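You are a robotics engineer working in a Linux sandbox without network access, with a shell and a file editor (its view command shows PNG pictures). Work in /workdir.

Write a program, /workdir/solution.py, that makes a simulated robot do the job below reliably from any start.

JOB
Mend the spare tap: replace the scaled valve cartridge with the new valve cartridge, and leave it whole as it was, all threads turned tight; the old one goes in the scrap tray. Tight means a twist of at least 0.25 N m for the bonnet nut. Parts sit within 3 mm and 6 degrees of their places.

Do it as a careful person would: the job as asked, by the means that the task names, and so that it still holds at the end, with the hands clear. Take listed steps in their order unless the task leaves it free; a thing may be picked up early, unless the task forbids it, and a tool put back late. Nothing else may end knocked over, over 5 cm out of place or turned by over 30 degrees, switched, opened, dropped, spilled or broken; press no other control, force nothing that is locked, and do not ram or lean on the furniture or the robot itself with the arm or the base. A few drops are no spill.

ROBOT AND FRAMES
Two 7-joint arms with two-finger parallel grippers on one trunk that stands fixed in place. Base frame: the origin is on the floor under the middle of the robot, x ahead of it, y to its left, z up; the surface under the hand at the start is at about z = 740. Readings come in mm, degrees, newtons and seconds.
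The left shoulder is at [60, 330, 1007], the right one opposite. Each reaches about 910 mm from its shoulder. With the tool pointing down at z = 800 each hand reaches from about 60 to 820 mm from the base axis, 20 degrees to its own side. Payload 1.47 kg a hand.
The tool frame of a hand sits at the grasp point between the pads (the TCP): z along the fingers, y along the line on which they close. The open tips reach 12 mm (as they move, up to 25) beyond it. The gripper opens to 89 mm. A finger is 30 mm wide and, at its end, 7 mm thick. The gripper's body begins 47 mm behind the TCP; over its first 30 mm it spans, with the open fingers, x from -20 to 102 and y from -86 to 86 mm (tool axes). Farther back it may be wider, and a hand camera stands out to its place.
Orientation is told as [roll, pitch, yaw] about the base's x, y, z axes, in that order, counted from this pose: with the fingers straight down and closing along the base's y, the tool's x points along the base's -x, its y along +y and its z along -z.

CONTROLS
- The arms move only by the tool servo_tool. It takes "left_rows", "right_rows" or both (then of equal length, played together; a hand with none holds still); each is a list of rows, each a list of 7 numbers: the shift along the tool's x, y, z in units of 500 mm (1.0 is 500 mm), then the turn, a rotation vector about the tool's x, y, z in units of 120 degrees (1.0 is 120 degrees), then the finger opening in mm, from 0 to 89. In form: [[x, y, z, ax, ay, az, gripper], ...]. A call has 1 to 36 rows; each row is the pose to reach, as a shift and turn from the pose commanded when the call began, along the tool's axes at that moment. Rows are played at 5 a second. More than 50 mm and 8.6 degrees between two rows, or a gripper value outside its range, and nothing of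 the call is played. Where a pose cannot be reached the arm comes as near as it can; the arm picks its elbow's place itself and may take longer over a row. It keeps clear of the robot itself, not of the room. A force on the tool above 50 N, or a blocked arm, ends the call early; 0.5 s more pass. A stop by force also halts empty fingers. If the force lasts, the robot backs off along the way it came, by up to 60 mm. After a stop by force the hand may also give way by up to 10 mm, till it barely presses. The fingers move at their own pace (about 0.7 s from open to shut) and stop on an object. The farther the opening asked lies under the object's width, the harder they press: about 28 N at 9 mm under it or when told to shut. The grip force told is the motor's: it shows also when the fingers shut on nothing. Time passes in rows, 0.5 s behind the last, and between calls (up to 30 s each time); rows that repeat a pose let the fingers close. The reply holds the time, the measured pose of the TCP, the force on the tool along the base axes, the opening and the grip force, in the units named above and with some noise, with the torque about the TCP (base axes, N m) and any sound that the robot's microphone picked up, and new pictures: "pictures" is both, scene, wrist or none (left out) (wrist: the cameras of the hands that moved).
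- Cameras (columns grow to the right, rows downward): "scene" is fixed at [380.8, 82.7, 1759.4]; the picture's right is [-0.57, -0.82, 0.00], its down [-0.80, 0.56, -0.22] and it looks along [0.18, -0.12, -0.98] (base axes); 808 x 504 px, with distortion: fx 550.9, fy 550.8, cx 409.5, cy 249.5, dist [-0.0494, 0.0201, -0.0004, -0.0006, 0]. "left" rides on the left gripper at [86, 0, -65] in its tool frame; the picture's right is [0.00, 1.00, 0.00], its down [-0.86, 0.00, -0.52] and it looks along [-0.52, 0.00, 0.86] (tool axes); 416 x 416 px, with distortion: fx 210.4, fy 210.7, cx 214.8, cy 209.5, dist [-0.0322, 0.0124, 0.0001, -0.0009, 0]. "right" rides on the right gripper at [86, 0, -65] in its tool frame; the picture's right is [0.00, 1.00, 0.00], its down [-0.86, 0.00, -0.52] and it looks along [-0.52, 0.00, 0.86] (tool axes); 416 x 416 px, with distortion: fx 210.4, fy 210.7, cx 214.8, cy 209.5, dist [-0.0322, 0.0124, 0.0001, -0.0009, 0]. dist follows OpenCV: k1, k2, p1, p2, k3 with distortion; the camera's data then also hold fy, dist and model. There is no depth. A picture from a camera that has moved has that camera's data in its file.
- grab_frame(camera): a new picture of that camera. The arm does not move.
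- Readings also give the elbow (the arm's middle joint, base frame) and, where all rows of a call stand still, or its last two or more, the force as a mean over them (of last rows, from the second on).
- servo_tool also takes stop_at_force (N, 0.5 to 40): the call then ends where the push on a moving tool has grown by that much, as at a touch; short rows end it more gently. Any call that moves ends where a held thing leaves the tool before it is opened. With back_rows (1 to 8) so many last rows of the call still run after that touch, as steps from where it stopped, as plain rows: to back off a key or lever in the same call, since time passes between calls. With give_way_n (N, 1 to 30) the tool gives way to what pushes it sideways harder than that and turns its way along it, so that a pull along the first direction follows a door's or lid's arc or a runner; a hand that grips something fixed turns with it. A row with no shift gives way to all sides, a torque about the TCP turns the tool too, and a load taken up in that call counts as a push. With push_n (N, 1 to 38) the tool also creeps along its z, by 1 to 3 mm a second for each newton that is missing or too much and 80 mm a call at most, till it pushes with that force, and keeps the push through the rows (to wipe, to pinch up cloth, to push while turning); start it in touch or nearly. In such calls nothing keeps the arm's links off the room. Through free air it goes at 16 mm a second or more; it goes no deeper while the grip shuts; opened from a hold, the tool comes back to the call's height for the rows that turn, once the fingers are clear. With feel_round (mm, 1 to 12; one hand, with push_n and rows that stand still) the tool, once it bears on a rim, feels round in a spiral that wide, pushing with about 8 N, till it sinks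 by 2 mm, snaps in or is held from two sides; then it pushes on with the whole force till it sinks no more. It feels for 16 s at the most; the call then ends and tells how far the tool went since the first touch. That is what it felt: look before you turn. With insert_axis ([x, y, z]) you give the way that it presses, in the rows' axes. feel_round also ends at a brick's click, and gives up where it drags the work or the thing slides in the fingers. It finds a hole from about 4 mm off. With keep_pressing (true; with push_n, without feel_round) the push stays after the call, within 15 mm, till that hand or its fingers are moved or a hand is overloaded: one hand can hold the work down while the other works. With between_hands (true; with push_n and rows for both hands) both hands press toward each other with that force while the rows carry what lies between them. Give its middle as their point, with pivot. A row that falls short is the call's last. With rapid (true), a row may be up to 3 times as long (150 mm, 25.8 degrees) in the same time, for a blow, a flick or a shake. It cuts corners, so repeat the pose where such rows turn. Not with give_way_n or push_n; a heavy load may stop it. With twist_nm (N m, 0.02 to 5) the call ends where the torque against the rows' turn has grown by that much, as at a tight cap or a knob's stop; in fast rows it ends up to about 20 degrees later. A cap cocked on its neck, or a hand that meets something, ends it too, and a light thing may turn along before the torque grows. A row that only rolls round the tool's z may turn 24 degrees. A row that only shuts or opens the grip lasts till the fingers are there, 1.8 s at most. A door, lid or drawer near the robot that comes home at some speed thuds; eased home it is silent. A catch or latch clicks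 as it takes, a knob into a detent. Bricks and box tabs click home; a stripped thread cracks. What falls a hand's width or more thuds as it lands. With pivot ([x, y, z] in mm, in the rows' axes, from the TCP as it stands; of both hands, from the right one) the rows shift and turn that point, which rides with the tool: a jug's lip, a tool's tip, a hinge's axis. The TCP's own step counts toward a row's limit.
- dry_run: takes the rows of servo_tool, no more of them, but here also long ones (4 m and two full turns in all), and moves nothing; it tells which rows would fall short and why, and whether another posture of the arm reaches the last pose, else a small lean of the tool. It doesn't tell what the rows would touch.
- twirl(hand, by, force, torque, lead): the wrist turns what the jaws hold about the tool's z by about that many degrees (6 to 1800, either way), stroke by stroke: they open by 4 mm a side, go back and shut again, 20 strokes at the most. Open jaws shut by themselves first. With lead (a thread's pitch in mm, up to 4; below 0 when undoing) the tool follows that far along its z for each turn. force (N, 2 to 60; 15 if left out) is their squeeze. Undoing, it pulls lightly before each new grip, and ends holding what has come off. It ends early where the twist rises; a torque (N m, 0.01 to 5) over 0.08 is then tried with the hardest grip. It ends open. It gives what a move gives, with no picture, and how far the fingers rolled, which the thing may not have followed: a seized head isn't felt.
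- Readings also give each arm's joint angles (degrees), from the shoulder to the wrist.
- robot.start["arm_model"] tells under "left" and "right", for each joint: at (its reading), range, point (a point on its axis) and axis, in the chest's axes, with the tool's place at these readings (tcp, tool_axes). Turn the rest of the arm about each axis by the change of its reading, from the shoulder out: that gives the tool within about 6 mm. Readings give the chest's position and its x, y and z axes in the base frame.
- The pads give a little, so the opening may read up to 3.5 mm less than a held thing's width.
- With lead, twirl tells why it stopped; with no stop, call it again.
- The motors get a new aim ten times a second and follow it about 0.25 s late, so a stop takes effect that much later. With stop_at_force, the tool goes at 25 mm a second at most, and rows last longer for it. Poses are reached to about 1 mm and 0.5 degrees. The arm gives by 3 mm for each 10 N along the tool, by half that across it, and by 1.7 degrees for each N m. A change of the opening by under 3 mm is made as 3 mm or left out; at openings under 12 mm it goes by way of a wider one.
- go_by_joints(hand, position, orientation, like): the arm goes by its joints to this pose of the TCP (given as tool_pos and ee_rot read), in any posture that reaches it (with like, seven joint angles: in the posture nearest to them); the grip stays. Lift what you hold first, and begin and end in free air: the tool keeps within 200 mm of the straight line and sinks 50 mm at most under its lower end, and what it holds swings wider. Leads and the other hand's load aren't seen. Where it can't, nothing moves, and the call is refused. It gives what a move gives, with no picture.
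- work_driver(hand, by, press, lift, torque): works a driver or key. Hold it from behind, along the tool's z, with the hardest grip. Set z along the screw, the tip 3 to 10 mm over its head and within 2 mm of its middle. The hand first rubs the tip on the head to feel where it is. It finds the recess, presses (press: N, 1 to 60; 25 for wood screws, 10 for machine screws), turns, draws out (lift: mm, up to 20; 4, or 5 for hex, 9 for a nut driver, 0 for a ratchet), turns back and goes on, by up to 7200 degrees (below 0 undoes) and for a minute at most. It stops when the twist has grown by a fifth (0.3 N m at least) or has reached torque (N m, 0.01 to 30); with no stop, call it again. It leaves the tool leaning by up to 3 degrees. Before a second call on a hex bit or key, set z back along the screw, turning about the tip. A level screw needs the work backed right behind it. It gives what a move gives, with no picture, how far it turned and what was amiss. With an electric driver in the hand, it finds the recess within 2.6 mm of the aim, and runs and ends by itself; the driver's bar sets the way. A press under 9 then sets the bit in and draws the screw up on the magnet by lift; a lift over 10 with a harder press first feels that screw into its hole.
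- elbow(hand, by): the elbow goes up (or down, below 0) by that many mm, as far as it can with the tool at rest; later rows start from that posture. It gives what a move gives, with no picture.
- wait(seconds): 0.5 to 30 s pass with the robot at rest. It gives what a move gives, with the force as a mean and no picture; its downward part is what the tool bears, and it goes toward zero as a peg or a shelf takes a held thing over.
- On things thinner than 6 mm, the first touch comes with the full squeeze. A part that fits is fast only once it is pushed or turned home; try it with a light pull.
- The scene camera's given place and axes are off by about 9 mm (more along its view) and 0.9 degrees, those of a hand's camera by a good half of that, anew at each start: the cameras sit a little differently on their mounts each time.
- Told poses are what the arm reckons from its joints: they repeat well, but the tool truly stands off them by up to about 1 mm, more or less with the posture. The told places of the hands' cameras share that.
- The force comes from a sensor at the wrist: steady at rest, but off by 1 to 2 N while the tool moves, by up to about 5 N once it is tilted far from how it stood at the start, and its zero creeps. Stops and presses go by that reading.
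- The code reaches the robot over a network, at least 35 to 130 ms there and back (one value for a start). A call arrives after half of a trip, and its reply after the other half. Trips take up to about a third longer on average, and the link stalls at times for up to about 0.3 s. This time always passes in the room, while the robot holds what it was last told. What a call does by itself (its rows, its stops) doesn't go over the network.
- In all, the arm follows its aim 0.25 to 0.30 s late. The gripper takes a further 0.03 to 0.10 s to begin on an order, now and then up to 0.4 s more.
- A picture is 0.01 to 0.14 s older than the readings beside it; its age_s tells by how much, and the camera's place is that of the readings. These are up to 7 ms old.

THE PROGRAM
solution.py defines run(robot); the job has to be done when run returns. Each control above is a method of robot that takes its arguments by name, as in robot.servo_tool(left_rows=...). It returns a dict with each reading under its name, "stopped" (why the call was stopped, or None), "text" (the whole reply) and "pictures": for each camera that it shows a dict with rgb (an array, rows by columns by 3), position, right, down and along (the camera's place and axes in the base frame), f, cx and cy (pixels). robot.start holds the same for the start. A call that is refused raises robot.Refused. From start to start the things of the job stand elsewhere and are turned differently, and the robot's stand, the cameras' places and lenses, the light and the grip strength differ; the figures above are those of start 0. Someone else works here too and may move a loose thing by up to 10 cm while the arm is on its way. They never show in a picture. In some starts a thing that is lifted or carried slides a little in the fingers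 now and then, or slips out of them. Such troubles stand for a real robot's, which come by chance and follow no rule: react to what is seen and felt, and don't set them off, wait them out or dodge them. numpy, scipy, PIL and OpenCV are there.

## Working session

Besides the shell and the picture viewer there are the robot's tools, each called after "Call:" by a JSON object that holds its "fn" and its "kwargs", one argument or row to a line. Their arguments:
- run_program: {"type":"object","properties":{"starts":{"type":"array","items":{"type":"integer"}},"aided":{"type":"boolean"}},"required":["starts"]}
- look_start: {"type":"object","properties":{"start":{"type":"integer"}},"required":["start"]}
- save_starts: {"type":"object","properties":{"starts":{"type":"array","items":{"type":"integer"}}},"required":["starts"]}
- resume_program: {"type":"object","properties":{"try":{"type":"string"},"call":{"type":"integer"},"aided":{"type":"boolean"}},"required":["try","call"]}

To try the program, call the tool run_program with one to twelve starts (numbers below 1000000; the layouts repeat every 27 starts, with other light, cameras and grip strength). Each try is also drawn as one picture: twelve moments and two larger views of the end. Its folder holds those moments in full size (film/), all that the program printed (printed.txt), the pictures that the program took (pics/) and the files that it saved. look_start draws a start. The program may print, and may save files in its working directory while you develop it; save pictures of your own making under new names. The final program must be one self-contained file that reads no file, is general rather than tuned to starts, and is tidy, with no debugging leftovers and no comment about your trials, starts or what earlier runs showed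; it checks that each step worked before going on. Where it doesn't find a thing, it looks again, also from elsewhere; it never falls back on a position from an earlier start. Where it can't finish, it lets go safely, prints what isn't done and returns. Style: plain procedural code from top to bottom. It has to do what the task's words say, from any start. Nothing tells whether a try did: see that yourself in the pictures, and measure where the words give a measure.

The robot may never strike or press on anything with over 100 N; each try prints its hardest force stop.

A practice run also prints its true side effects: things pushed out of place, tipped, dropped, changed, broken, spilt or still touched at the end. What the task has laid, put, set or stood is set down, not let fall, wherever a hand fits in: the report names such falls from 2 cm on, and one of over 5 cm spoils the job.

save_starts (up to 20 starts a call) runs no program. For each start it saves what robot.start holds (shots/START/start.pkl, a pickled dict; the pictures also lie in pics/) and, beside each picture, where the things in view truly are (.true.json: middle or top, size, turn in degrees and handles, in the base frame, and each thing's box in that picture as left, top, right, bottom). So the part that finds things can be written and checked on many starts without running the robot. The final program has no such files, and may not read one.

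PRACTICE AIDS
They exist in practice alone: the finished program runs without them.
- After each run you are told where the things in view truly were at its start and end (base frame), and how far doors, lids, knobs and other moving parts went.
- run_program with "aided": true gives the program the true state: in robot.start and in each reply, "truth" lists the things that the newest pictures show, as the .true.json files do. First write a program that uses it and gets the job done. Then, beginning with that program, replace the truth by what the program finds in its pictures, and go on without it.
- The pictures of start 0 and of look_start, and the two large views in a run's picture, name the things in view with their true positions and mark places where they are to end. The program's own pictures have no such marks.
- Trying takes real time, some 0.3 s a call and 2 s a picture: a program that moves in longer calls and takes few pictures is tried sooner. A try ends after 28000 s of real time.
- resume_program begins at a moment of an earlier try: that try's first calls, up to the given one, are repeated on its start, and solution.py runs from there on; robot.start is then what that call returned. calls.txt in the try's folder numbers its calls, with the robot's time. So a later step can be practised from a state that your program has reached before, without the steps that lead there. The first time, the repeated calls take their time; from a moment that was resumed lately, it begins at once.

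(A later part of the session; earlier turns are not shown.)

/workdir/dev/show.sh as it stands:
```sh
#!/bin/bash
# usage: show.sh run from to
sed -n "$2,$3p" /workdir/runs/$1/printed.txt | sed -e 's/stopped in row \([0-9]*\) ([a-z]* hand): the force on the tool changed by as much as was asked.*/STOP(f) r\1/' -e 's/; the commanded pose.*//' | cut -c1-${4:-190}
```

Call:
{"fn": "run_program", "kwargs": {
  "starts": [1,3,4,5,6,7,8,9],
  "aided": true
}}

```text
start 1: the program ran to its end; ended at 454 s after 291 calls; force stops 0; side effects: none; picture: runs/018_start1/film.png
truly, at the start (base frame, mm): spare tap middle [659.0, -142.0, 845.0], turned -109.0 degrees; new valve cartridge middle [686.0, -407.0, 772.0], turned 97.0 degrees; tap head middle [662.0, -111.0, 827.0], turned -109.0 degrees; scrap top [783.0, 74.0, 744.0], turned -100.0 degrees; spares tray middle [719.0, -433.0, 746.0], turned -83.0 degrees
truly, at the end (base frame, mm): spare tap middle [659.0, -142.0, 845.0], turned -109.0 degrees; tap head middle [662.0, -111.0, 827.0], turned -109.0 degrees; scaled valve cartridge middle [780.0, 69.0, 772.0], turned -71.0 degrees; scrap top [783.0, 74.0, 744.0], turned -100.0 degrees; spares tray middle [719.0, -433.0, 746.0], turned -83.0 degrees; red tea towel middle [736.0, 276.0, 762.0], its own corners [[776.0, 258.0, 741.0], [831.0, 189.0, 784.0], [676.0, 251.0, 741.0], [737.0, 393.0, 741.0]], 21% lying open
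/press_home/move 662.6 -110.7 899.7 | 0.3 -0.2 -109.0 |F -0.1 0.2 0.7 |M -0.04 -0.02 0.01 |w 72.0 0.1  
#276 t433 r put_on/press_home/set_opening 662.8 -110.3 899.8 | 0.0 0.0 -108.9 |F 0.0 0.1 0.4 |M -0.01 0.0 0.0 |w 0.0 21.7  
#277 t435 r press_home/lower/nudge 663.3 -110.3 881.0 | 0.0 0.0 -108.9 |F -0.1 0.1 1.3 |M -0.01 -0.04 0.01 |w 0.0 22.3  stopped in row 2 (right hand): the force on the tool changed by as much as was asked; the commanded pose now lies on the row's line, as far along as the tool got
#278 t436 r press_home/lower/nudge 663.6 -110.3 881.0 | 0.0 -0.1 -108.9 |F -0.4 -0.1 1.3 |M -0.01 -0.01 0.01 |w 0.0 21.5  stopped in row 2 (right hand): the force on the tool changed by as much as was asked; the commanded pose now lies on the row's line, as far along as the tool got
#279 t437 r press_home/yield_sideways/nudge 663.7 -110.3 880.9 | 0.1 -0.1 -108.9 |F -0.9 -0.6 3.4 |M -0.03 0.01 0.02 |w 0.0 22.4  
#280 t438 r press_home/yield_sideways/nudge 664.1 -110.1 880.8 | 0.1 -0.1 -109.0 |F -2.3 -1.2 7.4 |M -0.1 0.08 0.01 |w 0.0 22.1  
#281 t439 r press_home/yield_sideways/nudge 663.9 -110.0 880.8 | 0.3 0.0 -109.0 |F -1.9 -1.7 9.8 |M -0.09 0.06 0.01 |w 0.0 21.7  
#282 t440 r press_home/yield_sideways/nudge 664.1 -110.4 880.7 | 0.4 0.2 -108.9 |F -2.4 -1.1 13.5 |M -0.09 0.07 0.01 |w 0.0 21.4  
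#283 t441 r press_home/yield_sideways/nudge 664.0 -110.4 880.5 | 0.6 0.2 -109.0 |F -1.6 -1.1 16.0 |M -0.09 0.08 0.01 |w 0.0 21.9  
#284 t442 r press_home/yield_sideways/nudge 663.2 -110.7 879.8 | 0.6 0.2 -109.0 |F -3.5 -1.5 17.7 |M -0.18 0.14 0.0 |w 0.0 22.1  heard: snap
#285 t443 r put_on/press_home/nudge 663.2 -110.7 879.9 | 0.4 0.2 -109.0 |F 2.1 0.4 6.5 |M -0.06 -0.02 0.01 |w 0.0 22.0  
#286 t444 r put_on/leave_tap/nudge 661.2 -111.9 894.5 | 0.0 0.0 -108.9 |F -0.2 0.0 0.5 |M -0.01 -0.03 0.0 |w 0.0 21.3  
#287 t445 r put_on/leave_tap/move 567.4 -35.8 899.8 | 0.2 -0.1 -109.1 |F 0.1 -0.3 0.3 |M 0.03 0.01 0.0 |w 0.0 21.7  
Done: press the tap head on.
#288 t446 r let_go/set_opening 567.2 -35.2 899.8 | 0.1 -0.1 -109.1 |F -0.1 0.2 0.5 |M -0.03 -0.03 0.0 |w 20.0 0.0  
#289 t451 r rest/travel/move 553.8 -354.2 1045.9 | -0.3 -0.1 103.7 |F -0.1 0.0 0.5 |M 0.0 -0.02 0.01 |w 20.0 0.1  J-11 2 8 100 0 76 73 
#290 t453 r rest/travel/move 551.0 -450.2 1089.2 | 0.2 0.0 60.2 |F -0.1 -0.2 0.4 |M 0.02 -0.03 0.01 |w 20.0 0.0  J-15 5 2 89 0 84 106 
#291 t454 r rest/take_home_posture 550.2 -449.5 1090.1 | 0.2 0.0 60.1 |F 0.1 -0.1 0.5 |M 0.02 0.0 0.01 |w 20.0 0.1  J-15 5 2 90 0 84 106

start 3: the program ran to its end; ended at 460 s after 294 calls; force stops 0; side effects: none; picture: runs/018_start3/film.png
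truly, at the start (base frame, mm): spare tap middle [612.0, -83.0, 845.0], turned -82.0 degrees; new valve cartridge middle [681.0, -379.0, 772.0], turned 96.0 degrees; tap head middle [601.0, -54.0, 827.0], turned -82.0 degrees; scrap top [840.0, 88.0, 744.0], turned -87.0 degrees
truly, at the end (base frame, mm): spare tap middle [612.0, -83.0, 845.0], turned -82.0 degrees; tap head middle [601.0, -54.0, 827.0], turned -82.0 degrees; scaled valve cartridge middle [840.0, 95.0, 772.0], turned -44.0 degrees; scrap top [840.0, 88.0, 744.0], turned -87.0 degrees; spares tray middle [713.0, -405.0, 746.0], turned -84.0 degrees; red tea towel middle [736.0, 326.0, 762.0], its own corners [[776.0, 308.0, 741.0], [831.0, 239.0, 784.0], [676.0, 301.0, 741.0], [737.0, 443.0, 741.0]], 21% lying open
r put_on/press_home/set_opening 601.4 -53.3 900.5 | 0.1 0.1 -82.7 |F -0.1 0.1 0.0 |M -0.02 -0.01 -0.01 |w 0.0 21.3  
#279 t439 r press_home/lower/nudge 601.9 -53.8 881.5 | 0.0 0.0 -82.7 |F -0.8 0.0 1.0 |M -0.07 -0.01 -0.01 |w 0.0 21.9  stopped in row 2 (right hand): the force on the tool changed by as much as was asked; the commanded pose now lies on the row's line, as far along as the tool got
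#280 t440 r press_home/lower/nudge 602.3 -53.8 881.4 | 0.0 0.0 -82.7 |F -0.2 0.3 0.3 |M -0.08 0.0 0.0 |w 0.0 22.2  stopped in row 2 (right hand): the force on the tool changed by as much as was asked; the commanded pose now lies on the row's line, as far along as the tool got
#281 t441 r press_home/yield_sideways/nudge 602.2 -53.6 881.3 | 0.1 0.0 -82.7 |F -0.9 -0.3 3.1 |M -0.09 0.02 0.0 |w 0.0 21.9  
#282 t442 r press_home/yield_sideways/nudge 602.5 -53.3 881.2 | 0.2 0.0 -82.7 |F -2.2 -1.1 7.5 |M -0.15 0.06 0.0 |w 0.0 22.0  
#283 t443 r press_home/yield_sideways/nudge 602.4 -53.5 881.2 | 0.3 0.1 -82.7 |F -2.1 -1.0 9.9 |M -0.11 0.08 0.0 |w 0.0 22.4  
#284 t444 r press_home/yield_sideways/nudge 602.3 -53.4 881.1 | 0.5 0.1 -82.7 |F -1.9 -1.4 13.7 |M -0.13 0.1 -0.01 |w 0.0 22.0  
#285 t445 r press_home/yield_sideways/nudge 603.0 -53.2 881.0 | 0.7 0.1 -82.7 |F -1.9 -1.7 15.9 |M -0.17 0.09 -0.01 |w 0.0 21.6  
#286 t446 r press_home/yield_sideways/nudge 603.3 -53.3 880.8 | 0.9 0.2 -82.7 |F -1.5 -1.2 18.1 |M -0.15 0.08 0.0 |w 0.0 21.8  
#287 t447 r press_home/yield_sideways/nudge 601.9 -53.9 880.1 | 0.7 0.1 -82.7 |F -5.2 -2.9 22.2 |M -0.2 0.15 -0.01 |w 0.0 21.9  heard: snap
#288 t448 r put_on/press_home/nudge 601.6 -54.0 880.1 | 0.5 0.2 -82.6 |F 1.6 2.3 5.6 |M -0.07 -0.05 0.01 |w 0.0 21.8  
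#289 t449 r put_on/leave_tap/nudge 599.5 -55.4 894.4 | 0.0 0.1 -82.7 |F -0.2 0.1 -0.1 |M 0.0 -0.03 -0.01 |w 0.0 21.8  
#290 t451 r put_on/leave_tap/move 483.4 -28.7 900.0 | 0.1 0.0 -82.7 |F -0.1 0.4 0.0 |M -0.05 0.0 -0.01 |w 0.0 21.8  
Done: press the tap head on.
#291 t452 r let_go/set_opening 483.3 -28.7 899.8 | 0.0 0.0 -82.7 |F -0.1 0.3 -0.2 |M -0.05 -0.01 0.0 |w 19.9 0.1  
#292 t457 r rest/travel/move 528.5 -319.2 1032.1 | -0.3 0.2 127.1 |F -0.1 0.1 -0.2 |M -0.02 0.0 -0.01 |w 19.9 0.0  J-25 -2 26 108 1 73 53 
#293 t459 r rest/travel/move 551.0 -449.6 1090.3 | 0.1 -0.1 60.4 |F -0.1 0.3 -0.3 |M -0.04 0.0 -0.01 |w 19.9 0.0  J-30 6 17 89 -1 84 107 
#294 t460 r rest/take_home_posture 549.8 -449.7 1089.8 | 0.2 -0.1 60.0 |F -0.1 0.0 -0.5 |M 0.01 0.0 -0.01 |w 19.9 0.0  J-21 5 8 90 0 84 106

start 4: the program ran to its end; ended at 453 s after 290 calls; force stops 1, the hardest at 50 N; side effects: none; picture: runs/018_start4/film.png
truly, at the start (base frame, mm): spare tap middle [615.0, -29.0, 845.0], turned -75.0 degrees; new valve cartridge middle [594.0, -271.0, 772.0], turned 77.0 degrees; tap head middle [601.0, -2.0, 827.0], turned -75.0 degrees; scrap top [689.0, 193.0, 744.0], turned -114.0 degrees; spares tray middle [616.0, -307.0, 746.0], turned -103.0 degrees
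truly, at the end (base frame, mm): spare tap middle [615.0, -29.0, 845.0], turned -75.0 degrees; bonnet nut middle [601.0, -2.0, 822.0], turned -69.0 degrees; tap head middle [601.0, -2.0, 827.0], turned -74.0 degrees; scaled valve cartridge middle [686.0, 187.0, 772.0], turned -162.0 degrees; scrap top [689.0, 193.0, 744.0], turned -114.0 degrees; red tea towel middle [636.0, 426.0, 762.0], its own corners [[676.0, 408.0, 741.0], [731.0, 338.0, 784.0], [576.0, 401.0, 741.0], [636.0, 543.0, 741.0]], 21% lying open; spares tray middle [616.0, -307.0, 746.0], turned -103.0 degrees
: 1, the hardest at 50 N | stopped in row 2 (right hand): the force on the tool changed by as much as was asked; the commanded pose now lies on the row's line, as far along as the tool got
#278 t435 r press_home/lower/nudge 600.1 -1.4 881.5 | 0.2 0.2 -74.7 |F 0.0 0.0 0.3 |M -0.06 0.06 -0.02 |w 0.0 20.8  stops so far: 1, the hardest at 50 N | stopped in row 2 (right hand): the force on the tool changed by as much as was asked; the commanded pose now lies on the row's line, as far along as the tool got
#279 t436 r press_home/yield_sideways/nudge 600.8 -1.5 881.2 | 0.3 0.2 -74.7 |F -1.0 -1.1 4.1 |M -0.06 0.07 -0.01 |w 0.0 20.9  stops so far: 1, the hardest at 50 N
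#280 t437 r press_home/yield_sideways/nudge 600.5 -1.5 881.1 | 0.4 0.2 -74.7 |F -1.0 -1.4 6.5 |M -0.09 0.09 -0.01 |w 0.0 20.7  stops so far: 1, the hardest at 50 N
#281 t438 r press_home/yield_sideways/nudge 601.0 -1.4 881.0 | 0.5 0.2 -74.6 |F -1.2 -1.1 8.9 |M -0.06 0.12 -0.01 |w 0.0 21.3  stops so far: 1, the hardest at 50 N
#282 t439 r press_home/yield_sideways/nudge 601.4 -1.5 880.8 | 0.7 0.3 -74.7 |F -0.5 -0.4 11.9 |M -0.12 0.14 -0.01 |w 0.0 20.9  stops so far: 1, the hardest at 50 N
#283 t440 r press_home/yield_sideways/nudge 600.1 -1.8 880.1 | 0.5 0.1 -74.7 |F -5.2 -4.2 16.0 |M -0.21 0.25 -0.02 |w 0.0 21.7  heard: snap | stops so far: 1, the hardest at 50 N
#284 t441 r put_on/press_home/nudge 599.7 -1.9 880.2 | 0.4 0.2 -74.7 |F 0.3 -0.2 3.7 |M -0.1 0.08 -0.03 |w 0.0 22.1  stops so far: 1, the hardest at 50 N
#285 t442 r put_on/leave_tap/nudge 599.7 -2.2 896.4 | 0.2 0.3 -74.7 |F 0.0 0.0 -0.6 |M 0.0 0.0 -0.01 |w 0.0 21.0  stops so far: 1, the hardest at 50 N
#286 t444 r put_on/leave_tap/move 478.2 5.9 900.2 | 0.3 0.2 -74.7 |F 0.1 0.4 -0.1 |M -0.06 0.02 -0.01 |w 0.0 20.7  stops so far: 1, the hardest at 50 N
Done: press the tap head on.
#287 t445 r let_go/set_opening 478.4 6.1 900.1 | 0.2 -0.3 -74.7 |F 0.0 0.4 -0.4 |M -0.06 0.0 -0.01 |w 20.0 0.1  stops so far: 1, the hardest at 50 N
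#288 t450 r rest/travel/move 525.2 -289.0 1021.9 | -0.2 -0.2 140.0 |F 0.3 -0.1 -0.4 |M 0.02 0.02 -0.02 |w 20.0 0.2  J-5 -2 10 110 0 71 44 stops so far: 1, the hardest at 50 N
#289 t452 r rest/travel/move 550.4 -448.9 1090.0 | 0.3 0.2 60.2 |F 0.7 0.2 -0.1 |M -0.01 0.09 -0.01 |w 20.0 0.1  J-14 5 0 89 0 84 106 stops so far: 1, the hardest at 50 N
#290 t453 r rest/take_home_posture 549.8 -449.7 1089.7 | 0.2 0.1 60.2 |F 0.3 0.2 -0.6 |M -0.03 0.05 -0.01 |w 20.0 0.0  J-14 5 0 90 0 84 106 stops so far: 1, the hardest at 50 N

start 5: the program ran to its end; ended at 463 s after 299 calls; force stops 0; side effects: none; picture: runs/018_start5/film.png
truly, at the start (base frame, mm): spare tap middle [575.0, -98.0, 845.0], turned -48.0 degrees; new valve cartridge middle [700.0, -325.0, 772.0], turned 90.0 degrees; tap head middle [550.0, -80.0, 827.0], turned -48.0 degrees; scrap top [765.0, 140.0, 744.0], turned -76.0 degrees
truly, at the end (base frame, mm): spare tap middle [575.0, -98.0, 845.0], turned -48.0 degrees; tap head middle [550.0, -80.0, 827.0], turned -48.0 degrees; scaled valve cartridge middle [763.0, 134.0, 772.0], turned -33.0 degrees; scrap top [765.0, 140.0, 744.0], turned -76.0 degrees; red tea towel middle [736.0, 376.0, 762.0], its own corners [[776.0, 358.0, 741.0], [831.0, 289.0, 784.0], [676.0, 351.0, 741.0], [736.0, 493.0, 741.0]], 21% lying open; spares tray middle [730.0, -355.0, 746.0], turned -90.0 degrees

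#283 t440 r put_on/press_home/move 549.4 -78.8 899.7 | -0.1 -0.1 -48.2 |F 0.2 0.2 0.1 |M -0.05 0.05 0.01 |w 72.0 0.0  
#284 t441 r put_on/press_home/set_opening 549.8 -78.7 899.9 | 0.0 -0.1 -48.2 |F 0.1 0.1 0.1 |M -0.04 0.04 0.0 |w 0.0 21.2  
#285 t443 r press_home/lower/nudge 550.7 -78.7 881.2 | -0.1 -0.1 -48.2 |F -0.3 -0.1 1.3 |M -0.06 0.04 0.0 |w 0.0 21.6  stopped in row 2 (right hand): the force on the tool changed by as much as was asked; the commanded pose now lies on the row's line, as far along as the tool got
#286 t444 r press_home/lower/nudge 550.9 -78.4 881.2 | -0.1 -0.1 -48.2 |F 0.3 0.2 0.2 |M -0.05 0.07 0.01 |w 0.0 20.8  stopped in row 2 (right hand): the force on the tool changed by as much as was asked; the commanded pose now lies on the row's line, as far along as the tool got
#287 t445 r press_home/yield_sideways/nudge 551.2 -78.2 881.1 | 0.0 -0.1 -48.2 |F -0.5 -0.3 3.6 |M -0.03 0.11 0.01 |w 0.0 21.9  
#288 t446 r press_home/yield_sideways/nudge 552.0 -77.7 881.1 | 0.1 -0.1 -48.2 |F -2.1 -0.7 8.4 |M -0.04 0.18 0.01 |w 0.0 20.6  
#289 t447 r press_home/yield_sideways/nudge 551.9 -77.7 881.0 | 0.2 -0.2 -48.2 |F -1.9 -1.0 10.9 |M -0.04 0.18 0.01 |w 0.0 20.8  
#290 t448 r press_home/yield_sideways/nudge 552.2 -77.2 880.8 | 0.4 -0.3 -48.2 |F -2.0 -0.6 14.9 |M -0.08 0.2 0.0 |w 0.0 21.0  
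#291 t449 r press_home/yield_sideways/nudge 551.8 -76.9 880.6 | 0.5 -0.4 -48.2 |F -2.0 -1.0 17.3 |M -0.08 0.19 0.0 |w 0.0 20.7  
#292 t450 r press_home/yield_sideways/nudge 550.9 -78.4 880.0 | 0.4 -0.2 -48.2 |F -5.9 -3.5 22.3 |M -0.07 0.33 0.0 |w 0.0 22.0  heard: snap
#293 t451 r put_on/press_home/nudge 550.7 -78.7 880.1 | 0.3 -0.2 -48.3 |F 2.1 0.4 4.2 |M -0.01 0.06 0.0 |w 0.0 21.8  
#294 t452 r put_on/leave_tap/nudge 549.0 -79.1 896.8 | -0.1 -0.1 -48.2 |F 0.4 0.2 0.2 |M -0.05 0.08 0.0 |w 0.0 21.3  
#295 t453 r put_on/leave_tap/move 437.6 -126.5 899.3 | 0.0 -0.2 -48.2 |F 0.2 0.4 -0.3 |M -0.08 0.07 0.01 |w 0.0 20.3  
Done: press the tap head on.
#296 t454 r let_go/set_opening 438.4 -126.4 899.7 | 0.0 -0.2 -48.2 |F 0.2 0.4 0.2 |M -0.07 0.05 0.01 |w 20.0 0.1  
#297 t459 r rest/travel/move 503.6 -316.9 1011.4 | -0.5 -0.1 163.6 |F 0.2 0.0 0.3 |M -0.02 0.05 0.0 |w 20.0 0.0  J-23 -7 23 116 3 69 15 
#298 t462 r rest/travel/move 550.6 -449.7 1090.4 | 0.1 0.2 60.1 |F 0.3 0.3 0.0 |M -0.05 0.06 0.01 |w 20.0 0.0  J-29 5 16 89 -1 84 107 
#299 t463 r rest/take_home_posture 550.2 -449.8 1089.4 | 0.0 0.2 60.2 |F 0.2 0.2 0.2 |M -0.05 0.05 0.01 |w 20.0 0.0  J-20 5 6 90 0 84 106

start 6: the program ran to its end; ended at 457 s after 298 calls; force stops 0; side effects: none; picture: runs/018_start6/film.png
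truly, at the start (base frame, mm): spare tap middle [706.0, -120.0, 845.0], turned -82.0 degrees; new valve cartridge middle [679.0, -362.0, 772.0], turned 91.0 degrees; tap head middle [695.0, -91.0, 827.0], turned -82.0 degrees; scrap top [710.0, 94.0, 744.0], turned -79.0 degrees
truly, at the end (base frame, mm): spare tap middle [706.0, -120.0, 845.0], turned -82.0 degrees; tap head middle [695.0, -91.0, 827.0], turned -82.0 degrees; scaled valve cartridge middle [709.0, 93.0, 772.0], turned 159.0 degrees; scrap top [710.0, 94.0, 744.0], turned -79.0 degrees; spares tray middle [709.0, -392.0, 746.0], turned -89.0 degrees; red tea towel middle [736.0, 326.0, 762.0], its own corners [[776.0, 308.0, 741.0], [831.0, 239.0, 784.0], [676.0, 301.0, 741.0], [737.0, 443.0, 741.0]], 21% lying open
ress_home/lower/nudge 695.4 -93.3 880.8 | 0.1 -0.1 -81.3 |F -0.2 0.0 1.4 |M -0.06 -0.04 -0.01 |w 0.0 21.5  stopped in row 2 (right hand): the force on the tool changed by as much as was asked; the commanded pose now lies on the row's line, as far along as the tool got
#283 t436 r press_home/lower/nudge 695.7 -93.0 880.8 | 0.1 -0.1 -81.3 |F -0.2 0.1 0.8 |M -0.03 0.0 0.0 |w 0.0 20.9  stopped in row 2 (right hand): the force on the tool changed by as much as was asked; the commanded pose now lies on the row's line, as far along as the tool got
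#284 t437 r press_home/yield_sideways/nudge 695.9 -93.0 880.8 | 0.2 -0.1 -81.3 |F -0.5 -0.2 2.8 |M -0.03 0.01 -0.01 |w 0.0 21.3  
#285 t438 r press_home/yield_sideways/nudge 696.2 -92.9 880.7 | 0.3 -0.1 -81.3 |F -2.1 -1.0 6.4 |M -0.05 0.04 0.01 |w 0.0 21.5  
#286 t439 r press_home/yield_sideways/nudge 696.0 -93.1 880.6 | 0.4 0.0 -81.3 |F -2.2 -0.2 8.6 |M -0.08 0.03 0.0 |w 0.0 21.5  
#287 t440 r press_home/yield_sideways/nudge 696.3 -93.1 880.5 | 0.6 0.0 -81.3 |F -3.2 -0.5 12.0 |M -0.11 0.05 0.0 |w 0.0 21.4  
#288 t441 r press_home/yield_sideways/nudge 696.2 -93.1 880.5 | 0.7 0.0 -81.3 |F -2.9 -0.8 14.1 |M -0.1 0.07 0.0 |w 0.0 21.3  
#289 t442 r press_home/yield_sideways/nudge 696.0 -93.1 880.4 | 0.9 0.0 -81.4 |F -2.4 -1.1 17.8 |M -0.11 0.09 0.0 |w 0.0 21.2  
#290 t443 r press_home/yield_sideways/nudge 696.1 -93.4 880.3 | 1.1 0.2 -81.3 |F -2.1 -0.7 19.8 |M -0.05 0.09 0.0 |w 0.0 22.0  
#291 t444 r press_home/yield_sideways/nudge 695.2 -93.4 879.6 | 1.1 0.1 -81.4 |F -4.2 -1.3 22.8 |M -0.17 0.17 0.0 |w 0.0 22.1  heard: snap
#292 t445 r put_on/press_home/nudge 695.0 -93.4 879.7 | 0.9 0.1 -81.3 |F 3.4 2.1 8.5 |M -0.04 -0.09 0.0 |w 0.0 21.6  
#293 t446 r put_on/leave_tap/nudge 692.4 -94.5 892.2 | 0.1 -0.1 -81.3 |F -0.2 0.2 0.1 |M -0.05 -0.04 0.0 |w 0.0 21.4  
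#294 t447 r put_on/leave_tap/move 575.3 -72.4 899.9 | 0.2 -0.1 -81.3 |F -0.3 0.3 0.4 |M -0.04 -0.05 -0.01 |w 0.0 20.8  
Done: press the tap head on.
#295 t448 r let_go/set_opening 575.3 -72.4 899.8 | 0.2 -0.1 -81.3 |F -0.4 0.5 0.2 |M -0.08 -0.06 -0.01 |w 20.0 0.0  
#296 t453 r rest/travel/move 558.6 -323.6 1026.6 | -0.2 -0.3 132.9 |F -0.3 0.3 -0.1 |M -0.05 -0.04 -0.01 |w 20.0 0.0  J-3 3 3 102 0 73 47 
#297 t456 r rest/travel/move 549.8 -450.6 1090.5 | -0.1 0.4 59.9 |F -0.2 0.7 0.1 |M -0.11 -0.02 0.0 |w 20.0 0.0  J-8 5 -5 90 0 84 106 
#298 t457 r rest/take_home_posture 549.5 -449.9 1090.3 | 0.0 0.3 59.9 |F -0.2 0.2 0.1 |M -0.04 -0.02 0.0 |w 20.0 0.1  J-8 5 -5 90 0 84 106

start 7: the program ran to its end; ended at 466 s after 304 calls; force stops 0; side effects: none; picture: runs/018_start7/film.png
truly, at the start (base frame, mm): spare tap middle [560.0, -165.0, 845.0], turned -91.0 degrees; new valve cartridge middle [635.0, -423.0, 772.0], turned 95.0 degrees; tap head middle [554.0, -135.0, 827.0], turned -91.0 degrees; scrap top [770.0, 70.0, 744.0], turned -83.0 degrees; scrap tray middle [770.0, 70.0, 755.0], turned -83.0 degrees; red tea towel middle [686.0, 276.0, 762.0], its own corners [[726.0, 258.0, 741.0], [781.0, 189.0, 784.0], [626.0, 251.0, 741.0], [687.0, 393.0, 741.0]], 21% lying open
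truly, at the end (base frame, mm): spare tap middle [559.0, -165.0, 845.0], turned -91.0 degrees; tap head middle [553.0, -135.0, 827.0], turned -92.0 degrees; scaled valve cartridge middle [769.0, 65.0, 772.0], turned -36.0 degrees; scrap top [770.0, 70.0, 744.0], turned -83.0 degrees; spares tray middle [667.0, -450.0, 746.0], turned -85.0 degrees; red tea towel middle [686.0, 276.0, 762.0], its own corners [[726.0, 258.0, 741.0], [781.0, 189.0, 784.0], [626.0, 251.0, 741.0], [687.0, 393.0, 741.0]], 21% lying open
43 r put_on/press_home/set_opening 553.3 -134.9 838.2 | -0.1 -0.2 -90.7 |F 0.0 -0.3 -0.1 |M 0.05 -0.01 0.01 |w 71.9 0.1  
#289 t444 r put_on/press_home/move 553.4 -134.5 899.6 | 0.0 -0.1 -90.7 |F 0.1 -0.6 0.4 |M 0.1 0.02 0.01 |w 71.9 0.0  
#290 t445 r put_on/press_home/set_opening 553.5 -134.2 899.5 | 0.0 -0.1 -90.7 |F 0.2 -0.6 0.1 |M 0.1 0.03 0.01 |w 0.0 21.5  
#291 t447 r press_home/lower/nudge 553.9 -133.8 882.1 | -0.1 -0.1 -90.7 |F -0.4 -0.2 1.1 |M 0.06 0.03 0.01 |w 0.0 20.9  stopped in row 2 (right hand): the force on the tool changed by as much as was asked; the commanded pose now lies on the row's line, as far along as the tool got
#292 t448 r press_home/lower/nudge 554.4 -133.8 882.0 | -0.1 -0.1 -90.7 |F -0.1 -0.4 1.2 |M 0.08 0.03 0.01 |w 0.0 22.1  stopped in row 2 (right hand): the force on the tool changed by as much as was asked; the commanded pose now lies on the row's line, as far along as the tool got
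#293 t449 r press_home/yield_sideways/nudge 554.9 -133.9 882.0 | 0.0 -0.1 -90.7 |F -0.9 -0.8 3.7 |M 0.06 0.06 0.01 |w 0.0 21.6  
#294 t450 r press_home/yield_sideways/nudge 555.1 -133.8 881.9 | 0.1 -0.2 -90.7 |F -2.1 -1.5 8.9 |M 0.02 0.1 0.01 |w 0.0 22.0  
#295 t451 r press_home/yield_sideways/nudge 555.2 -133.6 881.7 | 0.3 -0.2 -90.7 |F -2.0 -2.0 11.8 |M -0.01 0.12 0.01 |w 0.0 21.3  
#296 t452 r press_home/yield_sideways/nudge 555.8 -133.6 881.5 | 0.5 -0.1 -90.7 |F -1.7 -1.4 15.4 |M -0.02 0.11 0.01 |w 0.0 21.2  
#297 t453 r press_home/yield_sideways/nudge 554.3 -133.9 880.6 | 0.4 -0.1 -90.7 |F -5.4 -3.9 19.0 |M 0.01 0.2 0.02 |w 0.0 22.0  heard: snap
#298 t454 r put_on/press_home/nudge 553.5 -134.1 880.7 | 0.2 0.0 -90.8 |F 1.9 -0.3 2.8 |M 0.11 0.01 -0.01 |w 0.0 21.2  
#299 t455 r put_on/leave_tap/nudge 552.8 -134.4 898.0 | 0.0 -0.1 -90.7 |F 0.2 -0.4 0.1 |M 0.08 0.03 0.01 |w 0.0 21.6  
#300 t456 r put_on/leave_tap/move 438.4 -93.4 899.8 | 0.1 -0.2 -90.8 |F 0.2 -0.4 0.2 |M 0.08 0.04 0.01 |w 0.0 21.3  
Done: press the tap head on.
#301 t457 r let_go/set_opening 438.5 -93.1 899.9 | 0.0 -0.2 -90.7 |F 0.4 -0.3 0.3 |M 0.05 0.06 0.01 |w 20.0 0.0  
#302 t462 r rest/travel/move 519.2 -348.7 1035.3 | -0.2 -0.3 119.8 |F 0.2 -0.3 0.0 |M 0.06 0.03 0.01 |w 20.0 0.1  J-33 -4 30 110 2 73 55 
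#303 t464 r rest/travel/move 549.3 -449.3 1089.9 | -0.2 0.0 60.0 |F 0.3 -0.5 0.2 |M 0.08 0.04 0.0 |w 20.0 0.0  J-36 5 24 90 -2 84 108 
#304 t466 r rest/take_home_posture 550.8 -449.4 1090.0 | -0.2 0.1 60.2 |F 0.5 -0.2 0.2 |M 0.06 0.06 0.01 |w 20.0 0.0  J-14 5 0 90 0 84 106

start 8: the program ran to its end; ended at 497 s after 306 calls; force stops 0; side effects: none; picture: runs/018_start8/film.png
truly, at the start (base frame, mm): spare tap middle [644.0, -148.0, 845.0], turned -106.0 degrees; new valve cartridge middle [697.0, -380.0, 772.0], turned 84.0 degrees; tap head middle [646.0, -118.0, 827.0], turned -106.0 degrees; scrap top [729.0, 77.0, 744.0], turned -114.0 degrees
truly, at the end (base frame, mm): spare tap middle [644.0, -148.0, 845.0], turned -106.0 degrees; tap head middle [646.0, -118.0, 827.0], turned -106.0 degrees; scaled valve cartridge middle [708.0, 86.0, 772.0], turned 159.0 degrees; scrap top [729.0, 77.0, 744.0], turned -114.0 degrees; spares tray middle [723.0, -413.0, 746.0], turned -96.0 degrees; red tea towel middle [736.0, 326.0, 762.0], its own corners [[776.0, 308.0, 741.0], [831.0, 239.0, 784.0], [676.0, 301.0, 741.0], [737.0, 443.0, 741.0]], 21% lying open
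me/lower/nudge 647.5 -116.1 882.3 | 0.1 0.2 -106.3 |F 0.0 -0.2 1.3 |M -0.02 0.03 0.0 |w 0.0 21.8  stopped in row 2 (right hand): the force on the tool changed by as much as was asked; the commanded pose now lies on the row's line, as far along as the tool got
#291 t476 r press_home/lower/nudge 647.6 -116.1 882.3 | 0.1 0.2 -106.3 |F -0.1 -0.2 1.0 |M -0.01 0.02 0.0 |w 0.0 21.2  stopped in row 2 (right hand): the force on the tool changed by as much as was asked; the commanded pose now lies on the row's line, as far along as the tool got
#292 t477 r press_home/yield_sideways/nudge 647.9 -116.1 882.2 | 0.2 0.2 -106.3 |F -1.1 -0.8 4.9 |M -0.08 0.07 0.0 |w 0.0 22.1  
#293 t478 r press_home/yield_sideways/nudge 648.3 -116.2 882.2 | 0.3 0.1 -106.4 |F -2.1 -1.4 7.6 |M -0.09 0.14 0.0 |w 0.0 22.2  
#294 t479 r press_home/yield_sideways/nudge 648.2 -116.2 882.1 | 0.4 0.2 -106.4 |F -2.4 -1.5 10.1 |M -0.12 0.07 0.01 |w 0.0 21.8  
#295 t480 r press_home/yield_sideways/nudge 648.4 -116.2 882.0 | 0.5 0.2 -106.4 |F -3.4 -1.9 13.7 |M -0.18 0.11 0.0 |w 0.0 22.0  
#296 t481 r press_home/yield_sideways/nudge 648.4 -116.4 882.0 | 0.7 0.3 -106.4 |F -3.4 -1.7 15.9 |M -0.18 0.13 0.01 |w 0.0 22.2  
#297 t482 r press_home/yield_sideways/nudge 648.3 -116.4 881.9 | 0.9 0.4 -106.4 |F -2.8 -2.0 19.3 |M -0.2 0.14 0.0 |w 0.0 22.3  
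#298 t484 r press_home/yield_sideways/nudge 648.8 -116.6 881.5 | 1.0 0.5 -106.4 |F -2.2 -2.3 20.9 |M -0.18 0.13 0.01 |w 0.0 21.1  
#299 t485 r press_home/yield_sideways/nudge 647.6 -116.7 881.0 | 1.0 0.4 -106.4 |F -4.5 -2.1 24.4 |M -0.23 0.19 0.0 |w 0.0 22.0  heard: snap
#300 t486 r put_on/press_home/nudge 647.3 -116.6 881.1 | 0.7 0.5 -106.4 |F 2.3 1.4 8.3 |M -0.11 -0.02 0.0 |w 0.0 21.7  
#301 t487 r put_on/leave_tap/nudge 644.5 -117.5 893.0 | 0.1 0.3 -106.3 |F 0.1 0.0 0.1 |M -0.01 0.01 0.0 |w 0.0 20.7  
#302 t488 r put_on/leave_tap/move 548.4 -46.5 899.7 | 0.2 0.2 -106.4 |F 0.1 -0.2 0.2 |M 0.02 0.03 0.0 |w 0.0 20.9  
Done: press the tap head on.
#303 t489 r let_go/set_opening 548.3 -46.6 899.8 | 0.0 -0.2 -106.3 |F 0.0 -0.1 0.2 |M 0.01 0.0 0.0 |w 20.0 0.1  
#304 t494 r rest/travel/move 549.4 -356.9 1045.7 | -0.2 -0.2 104.9 |F -0.3 -0.2 0.0 |M 0.01 -0.03 0.0 |w 20.0 0.1  J-10 2 7 101 0 76 72 
#305 t496 r rest/travel/move 549.8 -450.7 1090.1 | -0.2 -0.1 59.6 |F -0.1 -0.3 0.2 |M 0.03 -0.01 0.0 |w 20.0 0.1  J-14 5 1 90 0 84 106 
#306 t497 r rest/take_home_posture 549.8 -450.2 1089.8 | -0.2 0.0 59.7 |F -0.1 -0.2 0.3 |M 0.02 0.0 0.0 |w 20.0 0.1  J-14 5 1 90 0 84 106

start 9: the program ran to its end; ended at 470 s after 308 calls; force stops 0; side effects: none; picture: runs/018_start9/film.png
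truly, at the start (base frame, mm): spare tap middle [600.0, -39.0, 845.0], turned -140.0 degrees; new valve cartridge middle [629.0, -310.0, 772.0], turned 81.0 degrees; tap head middle [619.0, -15.0, 827.0], turned -140.0 degrees; scrap top [665.0, 151.0, 744.0], turned -87.0 degrees; scrap tray middle [665.0, 151.0, 755.0], turned -87.0 degrees; red tea towel middle [686.0, 375.0, 762.0], its own corners [[727.0, 357.0, 741.0], [781.0, 288.0, 784.0], [626.0, 351.0, 741.0], [687.0, 492.0, 741.0]], 21% lying open
truly, at the end (base frame, mm): spare tap middle [600.0, -39.0, 845.0], turned -140.0 degrees; bonnet nut middle [619.0, -15.0, 822.0], turned -149.0 degrees; tap head middle [619.0, -15.0, 827.0], turned -140.0 degrees; scaled valve cartridge middle [660.0, 152.0, 772.0], turned 163.0 degrees; scrap top [665.0, 151.0, 744.0], turned -87.0 degrees; red tea towel middle [686.0, 375.0, 762.0], its own corners [[727.0, 357.0, 741.0], [781.0, 288.0, 784.0], [626.0, 351.0, 741.0], [687.0, 492.0, 741.0]], 21% lying open; spares tray middle [654.0, -344.0, 746.0], turned -99.0 degrees
nudge 619.6 -14.9 882.2 | -0.1 0.0 -140.8 |F 0.0 -0.3 1.2 |M 0.01 -0.05 0.0 |w 0.0 20.7  stopped in row 2 (right hand): the force on the tool changed by as much as was asked; the commanded pose now lies on the row's line, as far along as the tool got
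#293 t449 r press_home/lower/nudge 619.7 -14.8 882.2 | -0.1 0.0 -140.8 |F -0.1 0.2 1.3 |M -0.05 -0.04 -0.01 |w 0.0 21.3  stopped in row 2 (right hand): the force on the tool changed by as much as was asked; the commanded pose now lies on the row's line, as far along as the tool got
#294 t450 r press_home/yield_sideways/nudge 620.0 -14.7 882.1 | 0.0 0.1 -140.8 |F -1.3 -0.9 5.1 |M -0.07 0.03 0.0 |w 0.0 21.9  
#295 t451 r press_home/yield_sideways/nudge 619.9 -14.8 882.1 | 0.0 0.2 -140.8 |F -0.8 -0.6 7.2 |M -0.09 0.03 0.0 |w 0.0 21.8  
#296 t452 r press_home/yield_sideways/nudge 619.9 -14.7 882.0 | 0.0 0.2 -140.8 |F -1.6 -1.1 9.8 |M -0.14 0.07 0.0 |w 0.0 21.6  
#297 t453 r press_home/yield_sideways/nudge 620.1 -14.6 882.0 | 0.1 0.2 -140.8 |F -3.2 -2.0 13.8 |M -0.21 0.13 -0.02 |w 0.0 22.1  
#298 t454 r press_home/yield_sideways/nudge 619.9 -14.7 881.9 | 0.1 0.3 -140.8 |F -2.9 -2.3 16.3 |M -0.19 0.16 0.0 |w 0.0 22.0  
#299 t455 r press_home/yield_sideways/nudge 619.8 -15.1 881.8 | 0.1 0.6 -140.8 |F -3.0 -1.9 19.4 |M -0.16 0.19 0.0 |w 0.0 21.5  
#300 t456 r press_home/yield_sideways/nudge 619.1 -15.6 881.1 | 0.2 0.6 -140.8 |F -1.9 -1.1 20.5 |M -0.24 0.26 0.0 |w 0.0 21.8  heard: snap
#301 t457 r put_on/press_home/nudge 618.9 -15.7 881.2 | 0.0 0.6 -140.7 |F 2.5 2.0 7.9 |M -0.05 -0.01 0.01 |w 0.0 21.8  
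#302 t458 r put_on/leave_tap/nudge 616.2 -17.3 893.6 | -0.1 0.0 -140.8 |F -0.2 -0.2 0.4 |M 0.02 -0.04 0.0 |w 0.0 20.9  
#303 t460 r put_on/leave_tap/move 577.8 98.5 899.5 | -0.1 0.1 -140.8 |F -0.3 0.1 0.3 |M -0.02 -0.05 0.0 |w 0.0 21.1  
Done: press the tap head on.
#304 t461 r let_go/set_opening 577.7 98.4 900.8 | -0.1 0.1 -140.8 |F -0.3 -0.3 0.3 |M 0.03 -0.06 0.0 |w 20.0 0.1  
#305 t463 r rest/travel/move 563.1 -176.0 1089.6 | -0.1 0.1 -140.7 |F 0.1 -0.3 0.3 |M 0.04 0.01 -0.01 |w 20.0 0.1  J1 10 17 84 -2 85 -20 
#306 t468 r rest/travel/move 551.2 -424.6 1090.6 | -0.3 0.0 74.1 |F -0.3 0.2 0.5 |M -0.04 -0.04 0.0 |w 20.0 0.0  J-9 4 -1 91 0 83 94 
#307 t469 r rest/travel/move 550.6 -450.0 1089.9 | 0.0 0.2 60.4 |F -0.3 0.1 0.2 |M -0.04 -0.05 0.0 |w 20.0 0.1  J-10 5 -3 90 0 84 105 
#308 t470 r rest/take_home_posture 550.6 -450.1 1090.1 | 0.0 0.3 59.9 |F -0.1 -0.1 0.4 |M -0.01 -0.02 -0.01 |w 20.0 0.1  J-10 5 -3 90 0 84 106
```

```bash
cd /workdir; sleep 5; grep -n "Setback\|Stopped\|While" runs/018_start*/printed.txt; n=$(grep -n "stops so far" runs/018_start4/printed.txt | head -1 | cut -d: -f1); dev/show.sh 018_start4 $((n-8)) $((n+6)) 330; grep -h "went since" runs/01[78]*/printed.txt | cut -d'|' -f1,6- | cut -c1-260
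```

```text
#173 t265 r put_on/lower_onto_tap/move 601.5 -0.9 900.4 | -0.3 0.1 -75.0 |F 0.3 -0.3 -0.7 |M 0.04 0.06 0.0 |w 24.9 27.9  
#174 t265 r put_on/lower_onto_tap/move 600.1 -2.3 900.0 | 0.3 0.0 -75.0 |F 0.4 -0.2 -0.1 |M 0.03 0.06 -0.01 |w 24.9 28.3  
#175 t269 r lower_onto_tap/lower/nudge 600.3 -1.8 841.1 | 0.3 0.1 -75.0 |F 0.1 0.1 -0.1 |M 0.0 0.0 0.0 |w 24.9 28.1  STOP(f) r3
#176 t270 r lower_onto_tap/lower/nudge 600.4 -1.8 841.0 | 0.2 0.0 -74.9 |F -0.7 -0.8 3.0 |M -0.02 0.1 0.0 |w 24.9 28.1  
#177 t271 r put_on/press_home/set_opening 600.4 -1.7 839.1 | 0.2 0.0 -74.9 |F 0.0 -0.4 -0.1 |M 0.05 0.0 -0.01 |w 49.5 0.1  
#178 t272 r put_on/press_home/move 600.2 -1.7 883.9 | 0.3 0.1 -74.9 |F 0.4 0.1 -0.4 |M -0.03 0.05 -0.01 |w 49.5 0.0  
#179 t273 r put_on/press_home/set_opening 600.0 -1.4 884.0 | 0.2 0.0 -74.9 |F 0.4 0.0 -0.3 |M 0.0 0.06 -0.01 |w 0.0 21.6  
#180 t275 r press_home/lower/nudge 600.4 -1.8 872.2 | 0.2 0.1 -74.9 |F -0.3 0.3 0.8 |M -0.02 0.0 -0.02 |w 0.0 21.6  STOP(f) r2
#181 t276 r press_home/lower/nudge 601.3 -1.8 872.4 | 0.1 0.0 -74.9 |F -0.7 0.0 2.2 |M -0.09 0.11 -0.01 |w 0.0 21.8  stops so far: 1, the hardest at 50 N | stopped in row 2 (right hand): the force on the tool passed its limit at 50 N (the readings are from after the stop)
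#182 t277 r press_home/yield_sideways/nudge 601.1 -1.8 872.3 | 0.3 0.1 -74.9 |F -0.6 -0.1 4.0 |M -0.08 0.08 -0.02 |w 0.0 22.2  stops so far: 1, the hardest at 50 N
#183 t278 r press_home/yield_sideways/nudge 601.6 -0.8 872.2 | 0.5 0.1 -74.9 |F 0.2 -0.3 7.3 |M -0.03 0.12 -0.01 |w 0.0 22.4  stops so far: 1, the hardest at 50 N
#184 t279 r press_home/yield_sideways/nudge 601.7 -0.8 872.2 | 0.5 0.1 -74.9 |F -1.4 -1.6 10.1 |M -0.06 0.11 0.0 |w 0.0 22.3  stops so far: 1, the hardest at 50 N
#185 t280 r press_home/yield_sideways/nudge 601.7 -0.9 872.1 | 0.7 0.2 -74.9 |F -2.2 -1.7 13.7 |M -0.02 0.11 0.0 |w 0.0 21.5  stops so far: 1, the hardest at 50 N
#186 t281 r put_on/press_home/nudge 601.3 -1.2 872.2 | 0.4 0.1 -74.9 |F 0.7 0.8 4.8 |M 0.01 0.08 -0.02 |w 0.0 22.3  stops so far: 1, the hardest at 50 N
#187 t282 r put_on/leave_tap/nudge 599.9 -1.8 897.4 | 0.3 0.1 -74.9 |F 0.1 -0.4 -0.4 |M 0.06 0.02 -0.01 |w 0.0 22.3  stops so far: 1, the hardest at 50 N
#216 t314 r put_on/lower_onto_tap/nudge 487.1 15.4 837.4 | stopped in row 2 (right hand): it sank and bears again, or is held from two sides; the commanded pose is now the measured one
#218 t341 l put_on/lower_onto_tap/nudge 683.9 62.7 840.9 | stopped in row 2 (left hand): it sank and bears again, or is held from two sides; the commanded pose is now the measured one
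#225 t342 r put_on/lower_onto_tap/nudge 719.8 -253.1 836.7 | stopped in row 2 (right hand): it sank and bears again, or is held from two sides; the commanded pose is now the measured one
#292 t464 r put_on/lower_onto_tap/nudge 717.7 -252.8 844.6 | stopped in row 2 (right hand): it sank and bears again, or is held from two sides; the commanded pose is now the measured one
#208 t316 r put_on/lower_onto_tap/nudge 600.9 -53.0 837.7 | stopped in row 2 (right hand): it sank and bears again, or is held from two sides; the commanded pose is now the measured one
#209 t314 r put_on/lower_onto_tap/nudge 600.0 -1.3 836.6 | stops so far: 1, the hardest at 50 N | stopped in row 2 (right hand): it sank and bears again, or is held from two sides; the commanded pose is now the measured one
#212 t307 r put_on/lower_onto_tap/nudge 552.2 -80.3 840.3 | stopped in row 2 (right hand): it sank and bears again, or is held from two sides; the commanded pose is now the measured one
#214 t321 r put_on/lower_onto_tap/nudge 548.3 -77.8 836.8 | stopped in row 2 (right hand): it sank and bears again, or is held from two sides; the commanded pose is now the measured one
#184 t278 r put_on/lower_onto_tap/nudge 695.5 -91.4 841.1 | stopped in row 2 (right hand): it sank and bears again, or is held from two sides; the commanded pose is now the measured one
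#277 t429 r put_on/lower_onto_tap/nudge 694.5 -91.3 838.6 | stopped in row 2 (right hand): it sank and bears again, or is held from two sides; the commanded pose is now the measured one
#216 t321 r put_on/lower_onto_tap/nudge 553.1 -135.4 838.1 | stopped in row 2 (right hand): it sank and bears again, or is held from two sides; the commanded pose is now the measured one
#216 t325 r put_on/lower_onto_tap/nudge 642.6 -121.1 840.7 | stopped in row 2 (right hand): it sank and bears again, or is held from two sides; the commanded pose is now the measured one
#218 t339 r put_on/lower_onto_tap/nudge 645.7 -117.7 837.0 | stopped in row 2 (right hand): it sank and bears again, or is held from two sides; the commanded pose is now the measured one
#285 t469 r put_on/lower_onto_tap/nudge 645.0 -118.2 839.0 | stopped in row 2 (right hand): it sank and bears again, or is held from two sides; the commanded pose is now the measured one
```

```bash
cd /workdir; cat > dev/st.py <<'E'
import sys,re,os
for d in sys.argv[1:]:
    f=d+'/log.txt' if os.path.exists(d+'/log.txt') else d+'/printed.txt'
    L=[l for l in open(f) if l.startswith('#')]
    def p(l):
        a=l.split('|'); return dict(z=float(a[0].split()[-1]),rot=list(map(float,a[1].split())),F=list(map(float,a[2].split()[1:])),M=list(map(float,a[3].split()[1:])),w=float(a[4].split()[1]),stop='stopped in' in l,name=a[0].split()[3])
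    R=[p(l) for l in L]
    pulls=[];cur=[]
    for r in R:
        if 'pull/y' in r['name']: cur.append(-r['F'][2])
        elif cur: pulls.append(max(cur)); cur=[]
    un=sum('unscrew/stroke' in r['name'] for r in R)//2
    sc=sum('screw_tight/stroke' in r['name'] for r in R)//2
    T=[('%s%.2f/%.1f'%('S' if 'stroke' in r['name'] else '',r['M'][2],r['w'])) for r in R if r['name'].endswith('screw_tight/nudge') and r['w']<45 or ('screw_tight/stroke' in r['name'] and r['stop'])]
    push=max([r['F'][2] for r in R if 'press_home' in r['name']]+[0])
    tilt=max([max(abs(r['rot'][0]),abs(r['rot'][1])) for r in R if 'stroke' in r['name']]+[0])
    print(d[5:],'pulls',pulls,'un',un,'sc',sc,'push',push,'tilt',tilt,' '.join(T))
E
python3 dev/st.py runs/017_* runs/018_*
```

```text
017_start0 pulls [15.2, 1.2, 15.0] un 11 sc 11 push 23.7 tilt 2.1 S-0.14/40.0 0.08/40.0 0.32/40.0 0.26/40.0 0.35/39.6 0.13/39.6 0.21/39.6 0.08/39.2 0.05/38.9 0.19/38.9 0.40/38.9
017_start11 pulls [16.9, 1.0, 8.3, 8.6] un 11 sc 11 push 14.5 tilt 1.7 S-0.20/38.8 0.26/38.8 0.19/38.8 0.26/38.4 0.35/38.8 0.37/38.8 0.49/38.8
017_start2 pulls [16.0, 1.1, 12.1] un 11 sc 11 push 21.7 tilt 2.4 S-0.10/39.2 0.15/39.2 0.06/38.9 0.08/38.9 0.25/38.9 0.29/38.3 0.39/38.9 0.38/38.9 0.46/38.9
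018_start1 pulls [12.7, 1.1, 15.8] un 11 sc 11 push 17.7 tilt 0.4 S-0.19/38.9 0.28/38.9 0.42/38.9
018_start3 pulls [14.9, 1.3, 7.2] un 11 sc 11 push 22.2 tilt 0.9 S-0.11/39.9 0.16/39.9 0.17/39.9 0.21/39.9 0.30/39.5 0.26/39.5 0.23/39.5 0.05/39.2 0.10/38.8 0.07/38.8 0.46/38.8
018_start4 pulls [8.2, 1.6, 7.1] un 11 sc 11 push 16.0 tilt 0.8 S-0.07/40.0 0.18/40.0 0.22/40.0 0.24/39.6 0.12/39.6 0.15/39.2 -0.01/39.2 0.00/38.7 0.26/38.5 0.33/38.7 0.39/38.7
018_start5 pulls [14.3, 1.0, 12.6] un 11 sc 11 push 22.3 tilt 0.8 S-0.16/40.0 0.09/40.0 0.27/40.0 0.36/40.0 0.20/39.5 0.13/39.5 0.24/39.3 0.11/39.3 0.06/38.7 0.31/38.5 0.40/38.7
018_start6 pulls [18.1, 1.5, 7.8] un 11 sc 11 push 22.8 tilt 0.5 S-0.17/38.9 0.14/38.9 0.31/38.5 0.31/38.5 0.32/38.9 0.51/38.9
018_start7 pulls [14.1, 1.2, 12.5] un 11 sc 11 push 19.0 tilt 0.8 S-0.14/39.7 0.20/39.7 0.25/39.7 0.24/39.7 0.19/39.7 0.01/39.1 0.02/38.9 0.05/38.9 0.30/38.3 0.43/38.9
018_start8 pulls [17.6, 1.3, 6.6] un 11 sc 11 push 24.4 tilt 0.5 S-0.20/40.0 0.07/40.0 0.27/40.0 0.26/39.7 0.21/39.7 0.14/39.7 0.09/39.1 0.07/38.9 0.19/38.9 0.24/38.9 0.33/38.9 0.48/38.9
018_start9 pulls [13.8, 1.2, 14.2] un 11 sc 11 push 20.5 tilt 0.4 S-0.18/40.0 0.25/40.0 0.30/40.0 0.33/40.0 0.34/40.0 0.32/39.7 0.19/39.7 0.25/39.7 0.16/39.2 0.08/38.9 0.28/38.9 0.48/38.9
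```

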